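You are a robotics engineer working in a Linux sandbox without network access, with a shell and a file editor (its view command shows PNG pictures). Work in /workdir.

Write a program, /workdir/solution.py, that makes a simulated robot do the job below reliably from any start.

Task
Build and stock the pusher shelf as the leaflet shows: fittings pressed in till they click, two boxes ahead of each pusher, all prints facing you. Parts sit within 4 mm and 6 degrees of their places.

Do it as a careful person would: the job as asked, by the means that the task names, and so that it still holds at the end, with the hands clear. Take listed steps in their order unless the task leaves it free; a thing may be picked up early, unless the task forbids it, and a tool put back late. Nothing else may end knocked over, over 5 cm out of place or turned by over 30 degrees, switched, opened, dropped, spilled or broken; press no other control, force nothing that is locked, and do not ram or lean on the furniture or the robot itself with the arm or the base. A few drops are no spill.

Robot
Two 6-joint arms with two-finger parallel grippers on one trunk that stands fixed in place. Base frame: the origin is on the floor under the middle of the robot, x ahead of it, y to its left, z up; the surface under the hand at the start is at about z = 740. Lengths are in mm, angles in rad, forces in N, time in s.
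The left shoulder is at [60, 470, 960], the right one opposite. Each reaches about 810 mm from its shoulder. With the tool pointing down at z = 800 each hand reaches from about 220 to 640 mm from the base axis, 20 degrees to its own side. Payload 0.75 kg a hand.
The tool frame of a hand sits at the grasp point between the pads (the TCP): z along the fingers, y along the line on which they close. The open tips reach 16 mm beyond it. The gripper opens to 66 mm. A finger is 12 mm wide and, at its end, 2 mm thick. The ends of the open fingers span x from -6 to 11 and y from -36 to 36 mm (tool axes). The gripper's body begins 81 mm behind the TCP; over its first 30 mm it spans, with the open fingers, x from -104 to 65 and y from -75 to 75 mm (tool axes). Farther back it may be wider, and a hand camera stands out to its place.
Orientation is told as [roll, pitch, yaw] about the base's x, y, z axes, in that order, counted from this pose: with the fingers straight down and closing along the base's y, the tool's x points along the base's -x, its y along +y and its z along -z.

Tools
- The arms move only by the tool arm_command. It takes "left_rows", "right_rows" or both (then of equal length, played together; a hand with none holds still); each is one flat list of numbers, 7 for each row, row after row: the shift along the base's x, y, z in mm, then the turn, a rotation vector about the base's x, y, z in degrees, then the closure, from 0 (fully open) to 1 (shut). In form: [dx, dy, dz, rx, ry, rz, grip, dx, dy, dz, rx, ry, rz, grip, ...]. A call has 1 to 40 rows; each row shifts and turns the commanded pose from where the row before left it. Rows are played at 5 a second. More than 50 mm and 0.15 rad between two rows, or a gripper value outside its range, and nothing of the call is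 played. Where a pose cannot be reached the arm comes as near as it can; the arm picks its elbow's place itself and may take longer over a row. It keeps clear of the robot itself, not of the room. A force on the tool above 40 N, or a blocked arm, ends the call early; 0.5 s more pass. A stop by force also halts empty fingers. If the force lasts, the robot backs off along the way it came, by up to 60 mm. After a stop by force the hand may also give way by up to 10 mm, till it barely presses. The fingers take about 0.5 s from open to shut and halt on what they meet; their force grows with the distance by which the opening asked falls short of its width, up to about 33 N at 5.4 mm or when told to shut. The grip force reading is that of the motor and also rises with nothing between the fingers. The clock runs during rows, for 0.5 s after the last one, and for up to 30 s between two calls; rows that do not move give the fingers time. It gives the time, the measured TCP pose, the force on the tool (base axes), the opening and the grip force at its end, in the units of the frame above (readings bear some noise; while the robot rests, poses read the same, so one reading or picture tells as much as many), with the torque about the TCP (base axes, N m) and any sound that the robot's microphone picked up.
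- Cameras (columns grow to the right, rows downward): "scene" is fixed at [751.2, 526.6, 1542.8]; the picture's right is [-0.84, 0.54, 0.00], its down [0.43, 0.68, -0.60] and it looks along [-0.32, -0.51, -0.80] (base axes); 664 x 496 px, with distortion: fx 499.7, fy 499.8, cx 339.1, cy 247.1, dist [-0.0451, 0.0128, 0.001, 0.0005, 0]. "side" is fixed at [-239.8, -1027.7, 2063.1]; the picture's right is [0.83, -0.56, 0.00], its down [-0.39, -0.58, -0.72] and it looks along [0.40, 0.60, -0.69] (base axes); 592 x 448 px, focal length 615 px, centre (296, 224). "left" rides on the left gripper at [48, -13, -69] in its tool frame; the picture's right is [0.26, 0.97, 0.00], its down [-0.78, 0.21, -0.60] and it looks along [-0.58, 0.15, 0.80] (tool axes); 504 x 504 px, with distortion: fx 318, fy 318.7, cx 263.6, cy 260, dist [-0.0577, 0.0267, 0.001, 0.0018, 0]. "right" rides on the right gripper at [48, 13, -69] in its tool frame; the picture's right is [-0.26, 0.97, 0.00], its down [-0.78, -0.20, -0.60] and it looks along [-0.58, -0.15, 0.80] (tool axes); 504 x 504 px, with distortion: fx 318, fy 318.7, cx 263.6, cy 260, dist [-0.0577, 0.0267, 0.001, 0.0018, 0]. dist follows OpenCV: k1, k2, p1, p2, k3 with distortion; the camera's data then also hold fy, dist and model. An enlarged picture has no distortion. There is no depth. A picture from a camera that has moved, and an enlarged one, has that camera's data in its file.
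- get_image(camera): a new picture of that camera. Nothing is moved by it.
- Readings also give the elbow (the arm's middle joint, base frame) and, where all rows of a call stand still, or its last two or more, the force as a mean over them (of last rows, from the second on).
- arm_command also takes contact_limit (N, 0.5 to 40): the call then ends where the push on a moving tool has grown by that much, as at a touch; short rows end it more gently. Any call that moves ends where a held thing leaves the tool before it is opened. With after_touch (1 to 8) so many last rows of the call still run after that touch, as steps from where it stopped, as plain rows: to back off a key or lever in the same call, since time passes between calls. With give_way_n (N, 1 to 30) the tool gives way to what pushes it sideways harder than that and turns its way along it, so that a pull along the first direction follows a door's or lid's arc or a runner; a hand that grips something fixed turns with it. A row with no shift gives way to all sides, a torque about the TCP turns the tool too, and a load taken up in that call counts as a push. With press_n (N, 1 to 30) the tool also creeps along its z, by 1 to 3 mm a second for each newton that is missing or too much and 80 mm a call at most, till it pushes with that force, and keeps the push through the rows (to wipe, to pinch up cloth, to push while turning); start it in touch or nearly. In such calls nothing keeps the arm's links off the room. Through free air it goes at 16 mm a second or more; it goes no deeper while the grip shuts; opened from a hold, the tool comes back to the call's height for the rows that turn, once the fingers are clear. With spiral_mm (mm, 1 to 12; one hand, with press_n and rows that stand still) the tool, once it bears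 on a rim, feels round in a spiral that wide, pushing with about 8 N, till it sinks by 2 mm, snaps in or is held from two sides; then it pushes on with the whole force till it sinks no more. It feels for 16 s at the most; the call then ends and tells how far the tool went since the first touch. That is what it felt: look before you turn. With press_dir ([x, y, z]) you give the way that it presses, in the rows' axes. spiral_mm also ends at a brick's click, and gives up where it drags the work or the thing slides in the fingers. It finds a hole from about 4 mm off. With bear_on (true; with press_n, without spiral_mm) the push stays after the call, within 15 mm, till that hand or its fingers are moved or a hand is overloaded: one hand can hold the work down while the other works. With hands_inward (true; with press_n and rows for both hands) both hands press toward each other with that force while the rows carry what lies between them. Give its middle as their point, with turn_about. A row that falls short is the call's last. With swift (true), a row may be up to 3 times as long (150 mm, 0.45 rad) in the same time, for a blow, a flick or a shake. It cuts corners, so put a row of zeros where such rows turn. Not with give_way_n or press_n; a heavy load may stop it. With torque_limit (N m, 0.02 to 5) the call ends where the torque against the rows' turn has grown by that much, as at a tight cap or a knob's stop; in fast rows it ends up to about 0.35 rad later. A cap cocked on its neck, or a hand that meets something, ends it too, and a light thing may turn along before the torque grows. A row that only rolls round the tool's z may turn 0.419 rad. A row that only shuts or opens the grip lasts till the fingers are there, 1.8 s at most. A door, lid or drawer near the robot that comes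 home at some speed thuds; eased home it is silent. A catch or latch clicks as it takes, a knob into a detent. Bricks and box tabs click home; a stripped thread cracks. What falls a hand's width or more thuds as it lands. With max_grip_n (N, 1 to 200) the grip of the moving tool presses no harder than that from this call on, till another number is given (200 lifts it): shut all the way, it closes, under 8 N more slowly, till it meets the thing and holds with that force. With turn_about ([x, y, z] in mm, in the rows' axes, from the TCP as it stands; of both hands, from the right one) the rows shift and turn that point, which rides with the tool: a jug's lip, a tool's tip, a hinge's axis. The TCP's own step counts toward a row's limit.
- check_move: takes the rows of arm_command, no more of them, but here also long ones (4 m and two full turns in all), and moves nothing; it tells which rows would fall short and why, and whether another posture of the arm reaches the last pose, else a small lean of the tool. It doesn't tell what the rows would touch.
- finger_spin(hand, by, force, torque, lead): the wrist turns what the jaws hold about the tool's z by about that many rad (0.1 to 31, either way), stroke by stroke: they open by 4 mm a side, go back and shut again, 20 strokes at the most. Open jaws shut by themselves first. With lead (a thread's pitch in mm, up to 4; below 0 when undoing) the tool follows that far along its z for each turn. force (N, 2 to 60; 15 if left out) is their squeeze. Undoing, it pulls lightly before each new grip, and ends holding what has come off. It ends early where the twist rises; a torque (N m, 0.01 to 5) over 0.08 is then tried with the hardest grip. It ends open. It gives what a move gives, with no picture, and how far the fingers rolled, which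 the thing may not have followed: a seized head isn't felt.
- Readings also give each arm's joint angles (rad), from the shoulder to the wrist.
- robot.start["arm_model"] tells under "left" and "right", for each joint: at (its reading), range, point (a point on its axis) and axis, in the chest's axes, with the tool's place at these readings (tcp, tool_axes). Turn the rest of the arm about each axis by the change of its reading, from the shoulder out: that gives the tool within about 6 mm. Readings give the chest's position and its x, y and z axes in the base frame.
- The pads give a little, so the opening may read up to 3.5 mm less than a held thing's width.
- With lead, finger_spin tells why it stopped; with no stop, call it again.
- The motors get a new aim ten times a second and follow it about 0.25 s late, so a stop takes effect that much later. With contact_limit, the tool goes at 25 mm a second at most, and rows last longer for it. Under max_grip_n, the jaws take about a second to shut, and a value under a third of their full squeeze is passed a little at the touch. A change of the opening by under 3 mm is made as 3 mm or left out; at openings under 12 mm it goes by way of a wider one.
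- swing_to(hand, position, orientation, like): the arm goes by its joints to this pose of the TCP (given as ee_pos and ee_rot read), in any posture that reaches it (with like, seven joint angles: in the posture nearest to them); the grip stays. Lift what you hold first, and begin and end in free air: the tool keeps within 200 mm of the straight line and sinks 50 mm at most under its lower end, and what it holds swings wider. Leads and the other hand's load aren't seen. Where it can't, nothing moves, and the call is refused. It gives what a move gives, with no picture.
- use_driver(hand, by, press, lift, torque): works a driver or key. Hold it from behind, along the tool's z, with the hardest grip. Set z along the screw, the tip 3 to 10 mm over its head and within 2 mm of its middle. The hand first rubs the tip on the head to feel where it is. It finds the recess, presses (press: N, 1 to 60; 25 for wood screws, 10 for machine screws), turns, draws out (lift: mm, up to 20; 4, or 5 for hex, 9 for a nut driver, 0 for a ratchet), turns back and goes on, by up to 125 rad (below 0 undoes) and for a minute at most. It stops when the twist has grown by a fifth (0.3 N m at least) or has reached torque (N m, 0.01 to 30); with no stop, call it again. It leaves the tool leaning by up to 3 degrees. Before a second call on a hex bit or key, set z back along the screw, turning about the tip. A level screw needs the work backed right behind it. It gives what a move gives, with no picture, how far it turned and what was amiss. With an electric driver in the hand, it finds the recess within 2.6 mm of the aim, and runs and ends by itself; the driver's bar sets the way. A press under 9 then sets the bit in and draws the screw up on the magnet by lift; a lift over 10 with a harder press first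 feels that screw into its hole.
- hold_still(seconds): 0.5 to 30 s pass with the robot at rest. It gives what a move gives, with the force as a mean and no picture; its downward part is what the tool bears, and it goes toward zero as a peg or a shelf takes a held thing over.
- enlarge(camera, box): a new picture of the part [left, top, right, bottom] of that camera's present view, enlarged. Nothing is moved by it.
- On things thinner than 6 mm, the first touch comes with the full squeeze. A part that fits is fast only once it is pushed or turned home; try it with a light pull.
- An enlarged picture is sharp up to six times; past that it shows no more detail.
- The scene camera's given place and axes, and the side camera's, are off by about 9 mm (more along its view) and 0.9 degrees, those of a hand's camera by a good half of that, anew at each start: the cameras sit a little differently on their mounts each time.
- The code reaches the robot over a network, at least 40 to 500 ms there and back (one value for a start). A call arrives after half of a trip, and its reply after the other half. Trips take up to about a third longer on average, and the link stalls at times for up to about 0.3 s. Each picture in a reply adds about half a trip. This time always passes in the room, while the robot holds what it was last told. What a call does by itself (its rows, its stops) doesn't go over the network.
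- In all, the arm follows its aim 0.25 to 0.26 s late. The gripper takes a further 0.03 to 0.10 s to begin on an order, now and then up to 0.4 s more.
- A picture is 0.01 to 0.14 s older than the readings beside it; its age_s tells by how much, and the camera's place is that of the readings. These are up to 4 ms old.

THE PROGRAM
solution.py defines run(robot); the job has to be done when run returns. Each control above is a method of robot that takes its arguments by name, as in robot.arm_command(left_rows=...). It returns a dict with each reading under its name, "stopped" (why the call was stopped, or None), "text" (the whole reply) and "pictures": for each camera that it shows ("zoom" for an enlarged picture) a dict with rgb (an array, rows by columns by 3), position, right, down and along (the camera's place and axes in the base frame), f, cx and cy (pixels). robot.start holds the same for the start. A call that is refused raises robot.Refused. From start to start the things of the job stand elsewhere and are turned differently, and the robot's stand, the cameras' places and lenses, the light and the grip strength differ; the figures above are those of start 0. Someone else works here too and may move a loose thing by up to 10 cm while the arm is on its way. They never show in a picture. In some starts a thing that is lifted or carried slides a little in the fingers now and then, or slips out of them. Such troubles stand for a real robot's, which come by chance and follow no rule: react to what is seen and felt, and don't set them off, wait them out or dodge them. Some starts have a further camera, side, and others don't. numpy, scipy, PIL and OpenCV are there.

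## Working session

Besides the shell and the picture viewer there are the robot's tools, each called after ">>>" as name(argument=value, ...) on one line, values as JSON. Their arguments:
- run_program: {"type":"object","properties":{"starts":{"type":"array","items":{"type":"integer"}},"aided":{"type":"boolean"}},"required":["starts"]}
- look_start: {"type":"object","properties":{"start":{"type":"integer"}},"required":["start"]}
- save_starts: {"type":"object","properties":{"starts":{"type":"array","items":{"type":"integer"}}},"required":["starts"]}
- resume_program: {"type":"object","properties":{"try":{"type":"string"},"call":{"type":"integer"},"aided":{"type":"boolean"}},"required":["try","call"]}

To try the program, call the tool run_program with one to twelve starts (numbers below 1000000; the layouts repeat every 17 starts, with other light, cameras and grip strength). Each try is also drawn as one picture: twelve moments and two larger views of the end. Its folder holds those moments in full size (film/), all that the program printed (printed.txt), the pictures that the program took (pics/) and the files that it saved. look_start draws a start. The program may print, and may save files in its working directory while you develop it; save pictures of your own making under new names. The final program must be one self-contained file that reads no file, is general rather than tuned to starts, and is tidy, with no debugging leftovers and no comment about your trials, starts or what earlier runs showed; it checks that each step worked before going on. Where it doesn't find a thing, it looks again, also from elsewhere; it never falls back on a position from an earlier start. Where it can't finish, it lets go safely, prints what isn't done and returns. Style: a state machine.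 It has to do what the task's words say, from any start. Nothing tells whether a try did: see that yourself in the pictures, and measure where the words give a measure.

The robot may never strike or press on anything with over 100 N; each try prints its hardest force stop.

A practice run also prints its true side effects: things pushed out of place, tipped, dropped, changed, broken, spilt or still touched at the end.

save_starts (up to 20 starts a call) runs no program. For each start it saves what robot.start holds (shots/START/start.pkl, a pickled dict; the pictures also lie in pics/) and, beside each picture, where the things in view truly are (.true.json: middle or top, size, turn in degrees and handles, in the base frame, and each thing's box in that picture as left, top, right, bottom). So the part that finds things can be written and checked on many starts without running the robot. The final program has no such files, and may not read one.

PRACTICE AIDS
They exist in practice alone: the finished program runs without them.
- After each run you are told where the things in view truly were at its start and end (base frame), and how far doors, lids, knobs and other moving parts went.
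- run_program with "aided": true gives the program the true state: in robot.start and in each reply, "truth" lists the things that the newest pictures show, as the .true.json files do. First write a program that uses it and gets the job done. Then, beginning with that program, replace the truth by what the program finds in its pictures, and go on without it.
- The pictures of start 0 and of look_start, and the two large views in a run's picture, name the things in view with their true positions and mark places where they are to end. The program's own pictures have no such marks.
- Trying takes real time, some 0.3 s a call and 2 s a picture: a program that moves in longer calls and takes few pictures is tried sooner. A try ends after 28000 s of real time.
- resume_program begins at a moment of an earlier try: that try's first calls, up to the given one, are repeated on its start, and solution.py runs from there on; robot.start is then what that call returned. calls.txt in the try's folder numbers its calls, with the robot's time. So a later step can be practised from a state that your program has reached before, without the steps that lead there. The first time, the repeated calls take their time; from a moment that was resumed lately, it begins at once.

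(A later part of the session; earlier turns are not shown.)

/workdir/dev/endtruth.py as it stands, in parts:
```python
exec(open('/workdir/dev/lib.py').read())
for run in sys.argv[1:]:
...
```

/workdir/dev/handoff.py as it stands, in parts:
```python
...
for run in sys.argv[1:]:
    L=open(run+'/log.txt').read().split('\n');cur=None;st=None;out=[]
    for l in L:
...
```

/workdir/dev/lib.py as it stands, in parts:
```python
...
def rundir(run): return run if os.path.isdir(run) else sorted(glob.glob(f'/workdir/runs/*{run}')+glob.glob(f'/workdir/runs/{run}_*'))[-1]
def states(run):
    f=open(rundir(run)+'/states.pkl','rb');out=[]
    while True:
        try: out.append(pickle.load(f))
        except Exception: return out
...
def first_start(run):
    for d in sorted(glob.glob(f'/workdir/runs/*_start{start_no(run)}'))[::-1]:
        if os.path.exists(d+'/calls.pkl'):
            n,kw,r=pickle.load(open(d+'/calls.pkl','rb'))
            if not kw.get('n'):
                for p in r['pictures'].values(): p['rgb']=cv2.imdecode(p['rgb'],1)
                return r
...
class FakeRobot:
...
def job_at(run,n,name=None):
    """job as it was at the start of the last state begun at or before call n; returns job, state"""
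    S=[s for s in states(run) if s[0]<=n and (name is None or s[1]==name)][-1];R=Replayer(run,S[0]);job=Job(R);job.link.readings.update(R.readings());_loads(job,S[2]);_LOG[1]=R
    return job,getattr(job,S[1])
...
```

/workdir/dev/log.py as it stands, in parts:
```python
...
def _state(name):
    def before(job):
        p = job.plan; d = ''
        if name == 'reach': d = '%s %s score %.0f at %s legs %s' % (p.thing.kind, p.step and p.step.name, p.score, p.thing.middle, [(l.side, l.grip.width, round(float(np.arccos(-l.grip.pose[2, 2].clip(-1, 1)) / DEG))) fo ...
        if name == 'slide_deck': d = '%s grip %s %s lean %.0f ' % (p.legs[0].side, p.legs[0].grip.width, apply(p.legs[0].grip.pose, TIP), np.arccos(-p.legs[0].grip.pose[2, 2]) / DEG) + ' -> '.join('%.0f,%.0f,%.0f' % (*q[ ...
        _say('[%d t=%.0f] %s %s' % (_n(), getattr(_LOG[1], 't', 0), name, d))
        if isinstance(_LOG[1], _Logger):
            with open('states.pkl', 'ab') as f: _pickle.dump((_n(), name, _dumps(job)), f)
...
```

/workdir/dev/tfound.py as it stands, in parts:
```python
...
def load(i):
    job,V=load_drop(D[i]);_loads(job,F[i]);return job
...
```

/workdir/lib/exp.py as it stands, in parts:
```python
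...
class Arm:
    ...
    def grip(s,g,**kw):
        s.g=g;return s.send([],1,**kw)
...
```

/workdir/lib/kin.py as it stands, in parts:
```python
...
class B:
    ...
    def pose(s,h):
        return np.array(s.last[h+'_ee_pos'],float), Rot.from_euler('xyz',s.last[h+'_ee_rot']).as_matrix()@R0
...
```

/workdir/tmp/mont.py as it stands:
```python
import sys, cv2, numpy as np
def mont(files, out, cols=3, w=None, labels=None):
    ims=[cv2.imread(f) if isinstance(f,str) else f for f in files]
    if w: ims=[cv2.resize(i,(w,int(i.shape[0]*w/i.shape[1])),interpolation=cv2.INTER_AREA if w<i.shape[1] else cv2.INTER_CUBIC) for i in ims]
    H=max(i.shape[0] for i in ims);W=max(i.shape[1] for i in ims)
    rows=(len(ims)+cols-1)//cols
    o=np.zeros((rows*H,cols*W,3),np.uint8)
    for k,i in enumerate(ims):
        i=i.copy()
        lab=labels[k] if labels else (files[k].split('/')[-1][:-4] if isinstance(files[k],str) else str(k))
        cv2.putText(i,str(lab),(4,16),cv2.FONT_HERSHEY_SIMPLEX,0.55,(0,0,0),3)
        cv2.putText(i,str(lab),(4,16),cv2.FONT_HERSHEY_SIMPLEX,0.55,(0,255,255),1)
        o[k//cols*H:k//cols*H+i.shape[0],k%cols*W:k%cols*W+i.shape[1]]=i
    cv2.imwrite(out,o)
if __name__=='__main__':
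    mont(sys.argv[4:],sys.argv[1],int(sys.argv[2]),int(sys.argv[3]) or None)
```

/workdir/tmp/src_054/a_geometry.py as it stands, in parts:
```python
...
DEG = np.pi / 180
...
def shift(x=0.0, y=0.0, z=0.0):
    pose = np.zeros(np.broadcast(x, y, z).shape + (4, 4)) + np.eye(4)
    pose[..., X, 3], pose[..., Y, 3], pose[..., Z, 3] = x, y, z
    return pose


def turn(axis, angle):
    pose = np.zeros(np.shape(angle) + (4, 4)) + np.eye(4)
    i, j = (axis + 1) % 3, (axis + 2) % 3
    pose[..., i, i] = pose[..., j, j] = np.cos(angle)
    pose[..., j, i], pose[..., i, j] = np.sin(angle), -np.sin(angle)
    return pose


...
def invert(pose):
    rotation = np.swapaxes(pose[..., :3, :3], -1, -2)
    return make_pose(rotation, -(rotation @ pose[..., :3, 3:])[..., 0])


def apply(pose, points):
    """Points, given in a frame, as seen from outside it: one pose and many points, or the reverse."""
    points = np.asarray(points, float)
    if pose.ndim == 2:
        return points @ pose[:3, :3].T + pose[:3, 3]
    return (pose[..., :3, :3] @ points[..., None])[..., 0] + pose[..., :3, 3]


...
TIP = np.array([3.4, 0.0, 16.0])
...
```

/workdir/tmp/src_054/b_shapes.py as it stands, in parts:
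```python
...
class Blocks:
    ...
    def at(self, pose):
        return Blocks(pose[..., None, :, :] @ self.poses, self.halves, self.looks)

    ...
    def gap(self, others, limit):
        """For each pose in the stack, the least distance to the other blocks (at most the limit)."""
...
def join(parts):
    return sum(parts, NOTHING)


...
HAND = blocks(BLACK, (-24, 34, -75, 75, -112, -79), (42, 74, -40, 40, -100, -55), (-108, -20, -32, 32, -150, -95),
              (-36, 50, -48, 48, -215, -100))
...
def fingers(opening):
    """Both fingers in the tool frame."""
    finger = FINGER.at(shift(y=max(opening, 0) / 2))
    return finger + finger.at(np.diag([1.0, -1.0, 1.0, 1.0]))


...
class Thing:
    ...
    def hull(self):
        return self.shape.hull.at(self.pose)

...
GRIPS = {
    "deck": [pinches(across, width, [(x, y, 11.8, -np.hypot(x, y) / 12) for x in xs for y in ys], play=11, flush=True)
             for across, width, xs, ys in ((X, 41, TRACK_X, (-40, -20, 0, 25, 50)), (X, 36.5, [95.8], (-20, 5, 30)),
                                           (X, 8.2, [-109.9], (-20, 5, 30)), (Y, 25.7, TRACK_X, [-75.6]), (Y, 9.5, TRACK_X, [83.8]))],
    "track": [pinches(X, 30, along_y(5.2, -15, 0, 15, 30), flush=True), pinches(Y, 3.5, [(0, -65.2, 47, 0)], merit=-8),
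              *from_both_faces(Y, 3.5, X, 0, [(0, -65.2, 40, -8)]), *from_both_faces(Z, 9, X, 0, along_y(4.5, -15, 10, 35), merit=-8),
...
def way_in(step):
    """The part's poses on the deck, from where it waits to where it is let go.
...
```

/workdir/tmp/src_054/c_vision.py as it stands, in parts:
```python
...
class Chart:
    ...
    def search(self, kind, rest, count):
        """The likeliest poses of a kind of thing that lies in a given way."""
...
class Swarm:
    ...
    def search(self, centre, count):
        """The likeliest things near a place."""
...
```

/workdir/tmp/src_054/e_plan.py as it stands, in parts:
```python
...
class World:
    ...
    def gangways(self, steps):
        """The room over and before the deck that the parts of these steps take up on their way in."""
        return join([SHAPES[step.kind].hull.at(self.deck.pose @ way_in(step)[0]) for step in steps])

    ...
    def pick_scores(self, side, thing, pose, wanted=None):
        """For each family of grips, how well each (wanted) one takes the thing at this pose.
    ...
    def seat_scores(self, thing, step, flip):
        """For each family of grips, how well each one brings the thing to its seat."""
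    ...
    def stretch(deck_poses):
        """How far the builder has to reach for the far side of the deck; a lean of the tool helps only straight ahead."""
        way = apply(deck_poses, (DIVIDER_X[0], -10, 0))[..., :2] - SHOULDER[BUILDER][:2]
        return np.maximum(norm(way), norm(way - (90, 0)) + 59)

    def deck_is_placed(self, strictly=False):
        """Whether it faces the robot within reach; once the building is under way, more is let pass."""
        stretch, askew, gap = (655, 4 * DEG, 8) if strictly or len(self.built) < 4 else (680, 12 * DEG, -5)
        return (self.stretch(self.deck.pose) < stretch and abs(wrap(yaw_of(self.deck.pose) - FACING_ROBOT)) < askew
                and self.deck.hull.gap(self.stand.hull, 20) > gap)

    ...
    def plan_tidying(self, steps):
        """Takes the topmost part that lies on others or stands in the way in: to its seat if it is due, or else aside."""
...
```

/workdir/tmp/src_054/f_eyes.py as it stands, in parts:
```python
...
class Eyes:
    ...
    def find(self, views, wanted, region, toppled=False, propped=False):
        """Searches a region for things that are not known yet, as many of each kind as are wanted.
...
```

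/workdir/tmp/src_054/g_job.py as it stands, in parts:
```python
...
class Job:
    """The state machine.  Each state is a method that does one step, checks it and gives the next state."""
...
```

```bash
cd /workdir && export OMP_NUM_THREADS=1 OPENBLAS_NUM_THREADS=1 && cat > dev/stripgap.py <<'E'
exec(open('/workdir/dev/lib.py').read())
import re
for run in sys.argv[1:]:
    run=os.path.basename(run);S=states(run);L=open(rundir(run)+'/log.txt').read()
    for i,s in enumerate(S):
        if s[1]=='fit_in':
            job=Job(FakeRobot(first_start(run))) if 0 else None
            job,_=job_at(run,s[0],'fit_in') if s[0]>600 and L.find('reach strip')<L.find('[%d t='%s[0]) else (None,0)
            if job and job.plan.thing.kind=='strip':
                a=job.builder;w=job.world;home=job.way_in()[-1]
                near=join([t.hull for t in w.built if t.kind!='strip'])
                gaps=[(fingers(3)+HAND).at(w.deck.pose@shift(z=6)@home@turn(X,e*DEG)@invert(a.load.pose)).gap(near,20) for e in (0,4,8)]
                seg=L[L.find('[%d t='%s[0],L.find('reach strip')):];seg=seg[:seg.find('\n[',seg.find('fit_in'))]
                print(run,'tips',apply(invert(a.load.pose),TIP),'lean %.0f'%(np.arccos(-a.load.grip.pose[2,2])/DEG),'gaps',np.array(gaps),'presses',seg.count(' ease '),'calls',S[i+1][0]-s[0],S[i+1][1],S[i+2][1]);break
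E
python3 dev/stripgap.py runs/050* runs/053* runs/054* 2>&1 | sort -t'[' -k3 -n
```

```text
054_start116 tips [-25.2  -0.2  21.6] lean 30 gaps [-13.8  -9.8  -5.6] presses 2 calls 82 recover insert
050_start69 tips [-5.  -0.3 20.6] lean 30 gaps [-12.9  -8.6  -4.2] presses 5 calls 85 recover insert
053_start103 tips [-5.1 -0.1 20.2] lean 30 gaps [-12.6  -8.3  -3.9] presses 1 calls 35 check step_done
054_start111 tips [-2.8  0.  21. ] lean 30 gaps [-11.9  -7.4  -2.8] presses 4 calls 67 check step_done
054_start107 tips [-3.3  0.1 18.4] lean 38 gaps [-11.7 -10.5 -10.5] presses 0 calls 22 recover insert
050_start73 tips [-1.1 -0.  29.2] lean 38 gaps [-9.5 -6.  -1.5] presses 4 calls 93 recover insert
050_start81 tips [-4.3  0.1 22.5] lean 8 gaps [-0.5  2.1  7.4] presses 1 calls 13 check press_home
054_start115 tips [-4.9  0.2 23.4] lean 8 gaps [-0.2  2.3  7.6] presses 1 calls 29 check press_home
053_start98 tips [-4.8  0.  24.4] lean 8 gaps [1.  3.6 8.1] presses 1 calls 17 check press_home
050_start71 tips [-5.3 -0.1 24.5] lean 8 gaps [1.2 3.8 8.5] presses 2 calls 24 check step_done
053_start99 tips [54.9  0.2 22.9] lean 23 gaps [2.1 5.5 9. ] presses 1 calls 17 check press_home
050_start66 tips [ 5.9  0.2 22.5] lean 15 gaps [ 2.3  6.9 10.3] presses 2 calls 33 check press_home
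053_start101 tips [ 5.6  0.5 23.8] lean 8 gaps [ 2.4  7.5 11.7] presses 1 calls 22 check press_home
050_start67 tips [-7.  0. 26.] lean 8 gaps [2.6 5.2 8.5] presses 2 calls 33 check step_done
054_start109 tips [ 5.3  0.4 23.4] lean 15 gaps [ 2.6  7.1 10.5] presses 1 calls 13 check press_home
054_start117 tips [ 5.5 -0.1 25. ] lean 15 gaps [ 2.7  7.5 11.3] presses 1 calls 24 check step_done
050_start74 tips [ 4.9  0.2 24.1] lean 15 gaps [ 2.9  7.7 11.2] presses 1 calls 26 check press_home
053_start96 tips [ 4.4  0.3 23.8] lean 15 gaps [ 2.9  7.6 11. ] presses 3 calls 34 check step_done
053_start97 tips [ 6.4  0.5 26.2] lean 15 gaps [ 2.9  7.8 11.8] presses 1 calls 12 check press_home
054_start114 tips [ 5.4  0.2 23.4] lean 15 gaps [ 2.9  7.5 11. ] presses 2 calls 40 check press_home
053_start100 tips [ 4.7  0.3 24.5] lean 15 gaps [ 3.   7.8 11.3] presses 1 calls 17 check press_home
054_start110 tips [ 5.9  0.1 24.8] lean 15 gaps [ 3.3  8.1 11.6] presses 1 calls 16 check press_home
054_start118 tips [ 6.6  0.  22.6] lean 8 gaps [ 3.3  8.3 12.1] presses 3 calls 38 check press_home
053_start105 tips [ 2.3  0.1 23.6] lean 8 gaps [ 3.5  8.6 12.3] presses 2 calls 36 check press_home
054_start108 tips [ 4.6 -0.1 24.4] lean 15 gaps [ 3.6  8.4 11.8] presses 1 calls 15 check press_home
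054_start113 tips [ 5.4  0.  23.5] lean 8 gaps [ 4.   9.1 12.6] presses 3 calls 50 check press_home
050_start78 tips [ 5.4  0.2 26.5] lean 8 gaps [ 4.4  9.7 13.5] presses 2 calls 32 check step_done
053_start95 tips [-3.   0.3 23.4] lean 0 gaps [ 4.8  9.9 13.3] presses 2 calls 31 check step_done
054_start112 tips [ 4.1  0.1 24.3] lean 8 gaps [ 4.8  9.6 13. ] presses 1 calls 18 check press_home
050_start70 tips [-5.3 -0.  23.9] lean 0 gaps [ 4.9 10.2 13.7] presses 1 calls 13 check step_done
053_start102 tips [-5.2  0.  24.6] lean 0 gaps [ 4.9 10.3 13.7] presses 1 calls 23 check press_home
050_start68 tips [-5.8  0.1 25.9] lean 0 gaps [ 5.5 11.  14.4] presses 2 calls 38 check step_done
053_start104 tips [-5.3 -0.1 27.1] lean 0 gaps [ 5.8 10.7 15.1] presses 4 calls 72 check press_home
053_start106 tips [ 4.6 -0.3 25.8] lean 0 gaps [ 5.8 11.2 14.8] presses 2 calls 37 check step_done
```

```bash
cd /workdir && grep -B22 -A12 "stands on something" runs/054_start111/log.txt | cut -c1-190 | sed -n 8,75p; cat runs/04[5-9]*/log.txt runs/05[034]*/log.txt | grep -o "TROUBLE in .*" | cut -c1-70 | sort | uniq -c | sort -rn | head -50
```

```text
[637 t=1058] reach teal first teal box score 30 at [ 342.9 -124.2  781. ] legs [('right', 28, 8)]
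      try 76 [-2.8  1.4  0. ]    641 measure te75 or73 st72 fl54 d=[-0.  -0.3  0.   0.   0.  -0. ] drift [-1  2  1 -1  1  1] 0.1s
    644 measure te80 or76 st64 fl29 d=[-0.6  0.3  0.   0.   0.   0.2] drift [-1  2  1  0  2  1] 0.1s
    644 home_in 0 moves left [-0.5  0.  -1.8]
    645 home_in 0 moves left [ 0.1 -0.4 -1.4]
[645 t=1070] pick 
    646 take width 26.2 tip [ 339.4 -122.5  806.8]
[647 t=1072] insert 
      try 46 [-10.3  -2.2   0. ]      try 32 [-5.8 -2.5  0. ]      try 33 [ -4.2 -10.4   0. ]      try 32 [-6.8  0.3  0. ]      try 50 [-15.2   8.8   0. ]      try 36 [-9.9 -9.5  0. ]      t
[651 t=1080] stock 
    655 home_in 3 moves left [  0.8   1.  -15. ]
    657 measure de54 te78 or82 st64 pu81 fe47 fl56 di67 di78 di66 tr62 tr65 tr75 di74 d=[0.  0.  0.  0.  0.  0.1] drift [ 0  1  0 -2  1 -1] [ 1  3  1  8 -5  0] hand [-1.  -0.3  2.   0.4 -0.3
      sight [  0.9 -32.1  60.5  -0.2  -0.1  -0.3]
    660 ease F [ 0.7 -0.7 10.5] tip [ 465.4 -120.4  887.6]
    660 home_in 2 moves left [  1.5  -0.9 -13.9]
  TROUBLE in stock the first teal box stands on something
[660 t=1098] recover 
[661 t=1099] insert 
      try 51 [-1.1  0.4  0. ]      try 38 [-0.6  0.5  0. ]      try 36 [ 0.8 -5.7  0. ]      try 51 [ -0.1 -13.2   0. ]      try 51 [-2.2 13.8  0. ]      try 34 [-7.4 -7.6  0. ]      try 31 
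[665 t=1102] stock 
    667 home_in 1 moves left [ -0.2   1.7 -13.9]
    669 measure de52 te74 or50 st63 pu83 fe56 fl66 di65 di74 di74 tr65 tr67 tr77 di72 d=[-0.5  1.   0.   0.   0.   0.1] drift [ 2  1  1 -2  1 -3] [-2  0  0  9  0  3] hand [-0.3  0.2  1.5  0.
      sight [  1.3 -30.4  60.4  -0.2   0.4  -0.4]
    676 home_in 6 moves left [  2.2  -2.  -15. ]
  TROUBLE in stock the first teal box stands on something
[676 t=1122] recover 
[677 t=1124] review 
      try 52 [3.4 1.5 0. ]    683 measure pu79 de52 fe57 di72 d=[ 2.2  3.4  0.   0.   0.  -0.3] drift [ 1  1  1 -4 -4  1] [ 1  1  1 -4 -4  1] hand [-0.3  0.2  1.5  0.7  0.1  0.3] 0.4s
[683 t=1139] insert 
      try 53 [-3.2 -1.5  0. ]      try 43 [-3.4 -0.   0. ]      try 35 [-6.6 -3.4  0. ]      try 53 [ -2.4 -15.2   0. ]      try 53 [-4.  12.3  0. ]      try 28 [0. 0. 0.]      try 31 [-2.1 
[687 t=1148] stock 
    689 home_in 1 moves left [0.7 0.5 3.2]
    691 measure de55 te74 or80 st66 pu80 fe48 fl65 di72 di67 di79 tr63 tr60 tr72 di73 d=[ 0.1 -0.1  0.   0.   0.  -0.1] drift [ 0  1  0 -2  1 -1] [ 3  2  1  6 -3  0] hand [-0.9 -0.3  1.3  0.
      sight [  0.6 -31.8  43.1  -0.2  -0.3  -0. ]
    694 home_in 2 moves left [-0.7 -0.8  2. ]
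    696 measure de51 te77 or77 st56 pu83 fe72 fl55 di72 di64 di70 tr54 tr58 tr66 di55 d=[-0.3  0.1  0.   0.   0.  -0.1] drift [ 0  1  0 -1  1  1] [ 2  2  1  4 -1  1] hand [-0.4 -0.1  1.   0.
      sight [-1.4  6.2 44.4  0.3  0.3  0.5]
     15 TROUBLE in reach the left hand does not get down to the divider
     13 TROUBLE in fit_in the price strip does not go in
     12 TROUBLE in fit_in the fence does not go in
     12 TROUBLE in choose there is no way to go on with the price strip
     12 TROUBLE in choose no teal is known
     11 TROUBLE in set_down the track does not get down to the table
     10 TROUBLE in reach the teal has been moved
     10 TROUBLE in choose no divider is known
      8 TROUBLE in choose no track is known
      7 TROUBLE in slide_deck the left arm was stopped: stopped in row 7 (left
      7 TROUBLE in reach the track is not where it was
      7 TROUBLE in pick the left hand has missed the divider
      7 TROUBLE in fit_in the right track does not go in
      6 TROUBLE in stock the first teal box does not go down
      6 TROUBLE in slide_deck the deck does not come to its place
      6 TROUBLE in choose there is no way to go on with the left track
      4 TROUBLE in survey the stand and the boxes are not all to be seen
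      4 TROUBLE in slide_deck the right arm was stopped: stopped in row 6 (rig
      4 TROUBLE in set_down the flag is not where it was
      4 TROUBLE in set_down the divider does not get down
      4 TROUBLE in reach the deck has been moved
      4 TROUBLE in pick the divider has left the left hand
      4 TROUBLE in choose there is no way to go on with the divider 2
      3 TROUBLE in recover the left arm cannot reach that far
      3 TROUBLE in insert the track has left the right hand
      3 TROUBLE in insert the left arm has no free way
      3 TROUBLE in drag the left arm cannot reach that far
      2 TROUBLE in stock the first teal box stands on something
      2 TROUBLE in slide_deck the right arm was stopped: stopped in row 5 (rig
      2 TROUBLE in reach the fence has been moved
      2 TROUBLE in reach the deck is not where it was
      2 TROUBLE in pick the track has left the right hand
      2 TROUBLE in hand_over the right hand has missed the divider
      2 TROUBLE in fit_in the right arm was stopped: stopped in row 8 (right h
      2 TROUBLE in choose no orange is known
      1 TROUBLE in stock the right arm was stopped: stopped in row 8 (right ha
      1 TROUBLE in slide_deck the right arm was stopped: stopped in row 4 (rig
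      1 TROUBLE in slide_deck the right arm was stopped: stopped in row 1 (rig
      1 TROUBLE in slide_deck the right arm cannot reach that far
      1 TROUBLE in slide_deck the left arm was stopped: stopped in row 5 (left
      1 TROUBLE in slide_deck the left arm was stopped: stopped in row 3 (left
      1 TROUBLE in sight the strip is not where it was
      1 TROUBLE in set_down the track has left the right hand
      1 TROUBLE in set_down the purple has left the right hand
      1 TROUBLE in recover the right arm cannot reach that far
      1 TROUBLE in reach the right hand does not get down to the track
      1 TROUBLE in reach the purple is not where it was
      1 TROUBLE in press_home the price strip does not click
      1 TROUBLE in pick the right hand has missed the strip
      1 TROUBLE in pick the right hand has missed the orange
```

```bash
cd /workdir && export OMP_NUM_THREADS=1 OPENBLAS_NUM_THREADS=1 && sed -n 70,94p src/b_shapes.py; python3 - <<'E'
exec(open('/workdir/dev/lib.py').read())
job,_=job_at('054_start111',637,'choose');w=job.world
steps=[s for s in job.todo if s.stage==job.todo[0].stage];g=w.gangways(steps);print(steps[0].name,w.deck_is_placed(),w.deck.pose[:3,3])
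for t in w.loose: print(t.kind,t.middle,t.hull.gap(g,30),t.moves)
p=w.plan_tidying(steps);print(p and (p.thing.kind,p.score))
for run,n in (('054_start107',969),('054_start116',973)):
    job,_=job_at(run,n,'fit_in');a=job.builder;w=job.world;home=job.way_in()[-1]
    B=(fingers(3)+HAND).at(w.deck.pose@shift(z=6)@home@invert(a.load.pose))
    for i in range(len(B.poses)):
        print(i,[(t.kind,round(float(B[i:i+1].gap(t.hull,20)),1)) for t in w.built if B[i:i+1].gap(t.hull,20)<3],end=';')
    print()
E
```

```text
    return Blocks(make_pose(np.eye(3), ranges.mean(-1)), np.diff(ranges)[..., 0] / 2, np.tile(look, (len(ranges), 1)))


def join(parts):
    return sum(parts, NOTHING)


BLACK, GREY, WHITE = (0.31, 0.29, 0.27, 1), (1.1, 1.08, 1.08, 1), (1.4, 1.38, 1.36, 1)
CLEAR, CREAM, WOOD, YELLOW = (0.62, 0.74, 0.73, 0.3), (1.27, 1.2, 1.12, 1), (1.32, 1.07, 0.77, 1), (1.5, 1.3, 0.3, 1)
BOX_LOOKS = {"teal": (0.5, 1.03, 1.01, 1), "purple": (0.9, 0.63, 1.11, 1), "orange": (1.5, 0.92, 0.5, 1)}
NOTHING = blocks(BLACK)
TABLE_TOP = blocks((0.93, 0.93, 0.93, 1), (0, 2000, -2000, 2000, TABLE - 100, TABLE))
ROBOT_PLATE = blocks(BLACK, (-200, 190, -800, 800, TABLE, 840))


# ------------------------------------------------------------------------------------------------- robot

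FINGER = join([blocks(BLACK, (-1.4 - 0.36 * end, 8.2 + 0.28 * end, *sorted((0, side * (2 + 0.36 * start))),
                              -end / np.cos(slant), -start / np.cos(slant))).at(shift(y=1 - side, z=TIP[Z]) @ turn(X, slant))
               for start, end in ((0, 10), (10, 26), (26, 48)) for side, slant in ((1, 4 * DEG), (-1, 25 * DEG))])
FINGER += blocks(BLACK, (-23, 30, 4, 25, -80, -32))
HAND = blocks(BLACK, (-24, 34, -75, 75, -112, -79), (42, 74, -40, 40, -100, -55), (-108, -20, -32, 32, -150, -95),
              (-36, 50, -48, 48, -215, -100))
LIMBS = (blocks(BLACK, (-35, 80, -35, 35, 0, 335)), blocks(BLACK, (-32, 32, -40, 40, -35, 320)))

first teal box True [ 568.3 -182.3  740. ]
teal [392.3 268.2 781. ] 30.0 0
orange [ 446.6 -101.1  781. ] 5.6488130763952 0
orange [322.2 107.1 781. ] 30.0 0
teal [ 342.9 -124.2  781. ] 30.0 0
purple [348.6 390.  781. ] 30.0 0
purple [ 455.1 -336.9  781. ] 30.0 1
strip [372.2 109.5 764. ] 30.0 0
flag [394.1 -32.2 778.5] 30.0 0
None
0 [];1 [];2 [];3 [];4 [];5 [];6 [];7 [];8 [];9 [];10 [('fence', 0.6)];11 [('fence', 0.2)];12 [('orange', -3.3), ('purple', 0.7), ('fence', -6.7)];13 [('orange', -5.4), ('purple', 0.1), ('fence', -7.3)];14 [('orange', -11.7), ('orange', -6.0)];15 [('orange', -10.5), ('fence', -10.3), ('divider', -2.0), ('track', 1.9)];16 [];17 [];
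0 [];1 [];2 [];3 [];4 [];5 [];6 [];7 [];8 [];9 [];10 [];11 [];12 [('purple', 1.8), ('fence', 0.5)];13 [('purple', 0.2)];14 [];15 [('orange', -13.8), ('track', -3.4)];16 [];17 [];
```

```bash
cd /workdir && export OMP_NUM_THREADS=1 OPENBLAS_NUM_THREADS=1 && cat > tmp/q4.py <<'E'
exec(open('/workdir/dev/lib.py').read())
import re
for run in sys.argv[1:]:
    run=os.path.basename(run);L=open(rundir(run)+'/log.txt').read()
    m=re.search(r'\[(\d+) t=\d+\] reach strip',L)
    if not m: continue
    job,_=job_at(run,int(m[1]),'choose');w=job.world;step=job.todo[0];th=[t for t in w.loose if t.kind=='strip'][0];fam=GRIPS['strip'][0]
    old=w.seat_scores(th,step,0)[0];poses=w.deck.pose@way_in(step);tools=poses[-1]@fam.pose
    pick=w.pick_scores('right',th,th.pose)[0]
    near=join([t.hull for t in w.built]);g=(fingers(3)+HAND).at(shift(z=6)@tools).gap(near,20)
    gh=(HAND).at(shift(z=6)@tools).gap(near,20)
    lean=np.round(np.arctan2(fam.pose[:,0,2],-fam.pose[:,2,2])/DEG);flip=np.sign(fam.pose[:,1,1]);x=apply(fam.pose,TIP)[:,0]
    print(run,w.deck.pose[:2,3],'stretch %.0f'%w.stretch(w.deck.pose),'stand',w.stand.pose[:2,3])
    ok=np.flatnonzero((old>-500)&(g>-1));ok=ok[np.argsort(-(old+np.maximum(pick,-30))[ok])]
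    print('   ',len(ok),'of',(old>-500).sum(),' | '.join('x%.0f l%.0f f%+d s%.0f p%.0f g%.1f h%.0f'%(x[i],lean[i],flip[i],old[i],max(pick[i],-99),g[i],gh[i]) for i in ok[:4]))
E
python3 tmp/q4.py runs/054* 050_start69 053_start103 050_start73 053_start99
```

```text
054_start107 [ 587.1 -186.3] stretch 644 stand [417.2 100.4]
    94 of 142 x75 l-15 f+1 s8 p4 g5.2 h20 | x0 l0 f+1 s16 p-99 g5.9 h13 | x0 l0 f-1 s16 p-99 g5.9 h12 | x0 l-7 f-1 s15 p-99 g2.6 h3
054_start108 [ 543.8 -148.5] stretch 632 stand [315.3  76.6]
    105 of 159 x0 l-15 f+1 s14 p13 g3.5 h20 | x25 l-7 f+1 s14 p12 g4.5 h17 | x25 l-7 f-1 s14 p11 g4.5 h6 | x25 l-15 f+1 s11 p13 g3.4 h20
054_start109 [438.6 -56.1] stretch 641 stand [291.7  73.6]
    84 of 112 x0 l-15 f+1 s13 p14 g3.8 h20 | x0 l-7 f-1 s15 p11 g3.3 h3 | x25 l-7 f-1 s14 p12 g4.8 h6 | x25 l-15 f-1 s11 p13 g0.6 h1
054_start110 [ 534.7 -156.2] stretch 616 stand [386.6  62.5]
    99 of 144 x0 l-15 f+1 s13 p10 g3.6 h20 | x25 l-15 f+1 s11 p11 g3.4 h20 | x25 l-15 f-1 s11 p10 g0.2 h0 | x50 l-7 f+1 s11 p10 g4.5 h17
054_start111 [ 555.2 -186.9] stretch 613 stand [389.6  85.3]
    107 of 164 x25 l-15 f+1 s11 p8 g3.2 h20 | x25 l-23 f+1 s10 p8 g2.0 h20 | x50 l-15 f+1 s9 p9 g3.7 h20 | x50 l-23 f+1 s8 p10 g3.2 h20
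054_start112 [476.6 -89.2] stretch 633 stand [324. -11.]
    97 of 131 x0 l-7 f+1 s15 p16 g4.9 h18 | x0 l0 f+1 s14 p17 g5.9 h13 | x0 l0 f-1 s14 p16 g5.9 h11 | x0 l-7 f-1 s14 p16 g1.8 h2
054_start113 [ 509.9 -104.9] stretch 639 stand [339.2  52.1]
    95 of 127 x0 l-7 f+1 s15 p12 g4.7 h17 | x0 l-15 f+1 s14 p14 g3.6 h20 | x25 l-7 f+1 s14 p13 g4.5 h17 | x0 l-7 f-1 s15 p11 g2.9 h3
054_start114 [ 503.6 -110.6] stretch 632 stand [333.2  86. ]
    98 of 146 x0 l-15 f+1 s13 p11 g3.5 h20 | x25 l-7 f+1 s14 p10 g4.6 h17 | x50 l-7 f+1 s12 p11 g4.6 h17 | x25 l-15 f+1 s11 p11 g3.5 h20
054_start115 [475.4 -89.8] stretch 631 stand [298.   16.9]
    95 of 123 x0 l-7 f-1 s15 p16 g2.9 h3 | x0 l0 f-1 s16 p15 g5.8 h13 | x0 l-7 f+1 s15 p15 g4.5 h18 | x0 l0 f+1 s14 p15 g5.8 h13
054_start116 [ 545.7 -148.8] stretch 633 stand [367.9 120.2]
    106 of 158 x50 l-15 f+1 s9 p7 g3.6 h20 | x50 l-23 f+1 s7 p8 g3.1 h20 | x25 l-23 f+1 s9 p6 g2.1 h19 | x75 l-7 f+1 s9 p5 g5.1 h17
054_start117 [ 550.1 -153. ] stretch 635 stand [370.8  55.1]
    105 of 157 x0 l-15 f+1 s14 p12 g3.7 h20 | x25 l-7 f+1 s14 p11 g4.7 h18 | x25 l-7 f-1 s14 p10 g4.7 h6 | x25 l-15 f+1 s11 p12 g3.6 h20
054_start118 [489.7 -86.4] stretch 645 stand [319.9  50.4]
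    94 of 120 x0 l-7 f+1 s15 p13 g4.2 h17 | x0 l-15 f+1 s14 p15 g3.2 h20 | x0 l-7 f-1 s15 p13 g1.5 h1 | x25 l-7 f+1 s14 p14 g4.2 h17
050_start69 [ 498.9 -109.3] stretch 630 stand [354.1 120.5]
    99 of 150 x50 l-15 f+1 s8 p8 g3.6 h20 | x75 l-7 f+1 s9 p7 g5.0 h17 | x25 l-23 f+1 s8 p7 g1.9 h19 | x50 l-23 f+1 s6 p9 g3.1 h20
053_start103 [ 500.4 -108.4] stretch 631 stand [349.7 118.2]
    99 of 152 x50 l-15 f+1 s8 p8 g3.5 h20 | x75 l-7 f+1 s9 p7 g5.0 h17 | x25 l-23 f+1 s8 p8 g1.9 h20 | x50 l-23 f+1 s6 p9 g3.0 h20
050_start73 [ 585.2 -173.9] stretch 647 stand [415.6 103.8]
    95 of 145 x75 l-15 f+1 s8 p4 g5.3 h20 | x0 l0 f+1 s16 p-99 g6.0 h13 | x0 l0 f-1 s16 p-99 g6.0 h13 | x0 l-7 f-1 s15 p-99 g2.8 h3
053_start99 [ 539.9 -148.4] stretch 626 stand [368.7 124.2]
    106 of 161 x50 l-23 f+1 s8 p8 g3.1 h20 | x25 l-23 f+1 s10 p6 g2.0 h19 | x50 l-30 f+1 s8 p7 g1.7 h20 | x75 l-15 f+1 s7 p5 g5.2 h20
```

```bash
cd /workdir; ls; wc -l src/*
```

```text
build.py
dev
lib
mk.sh
pics
runs
shots
solution.py
src
start0
tmp
   163 src/a_geometry.py
   319 src/b_shapes.py
   543 src/c_vision.py
   241 src/d_arm.py
   494 src/e_plan.py
   224 src/f_eyes.py
   600 src/g_job.py
  2584 total
```

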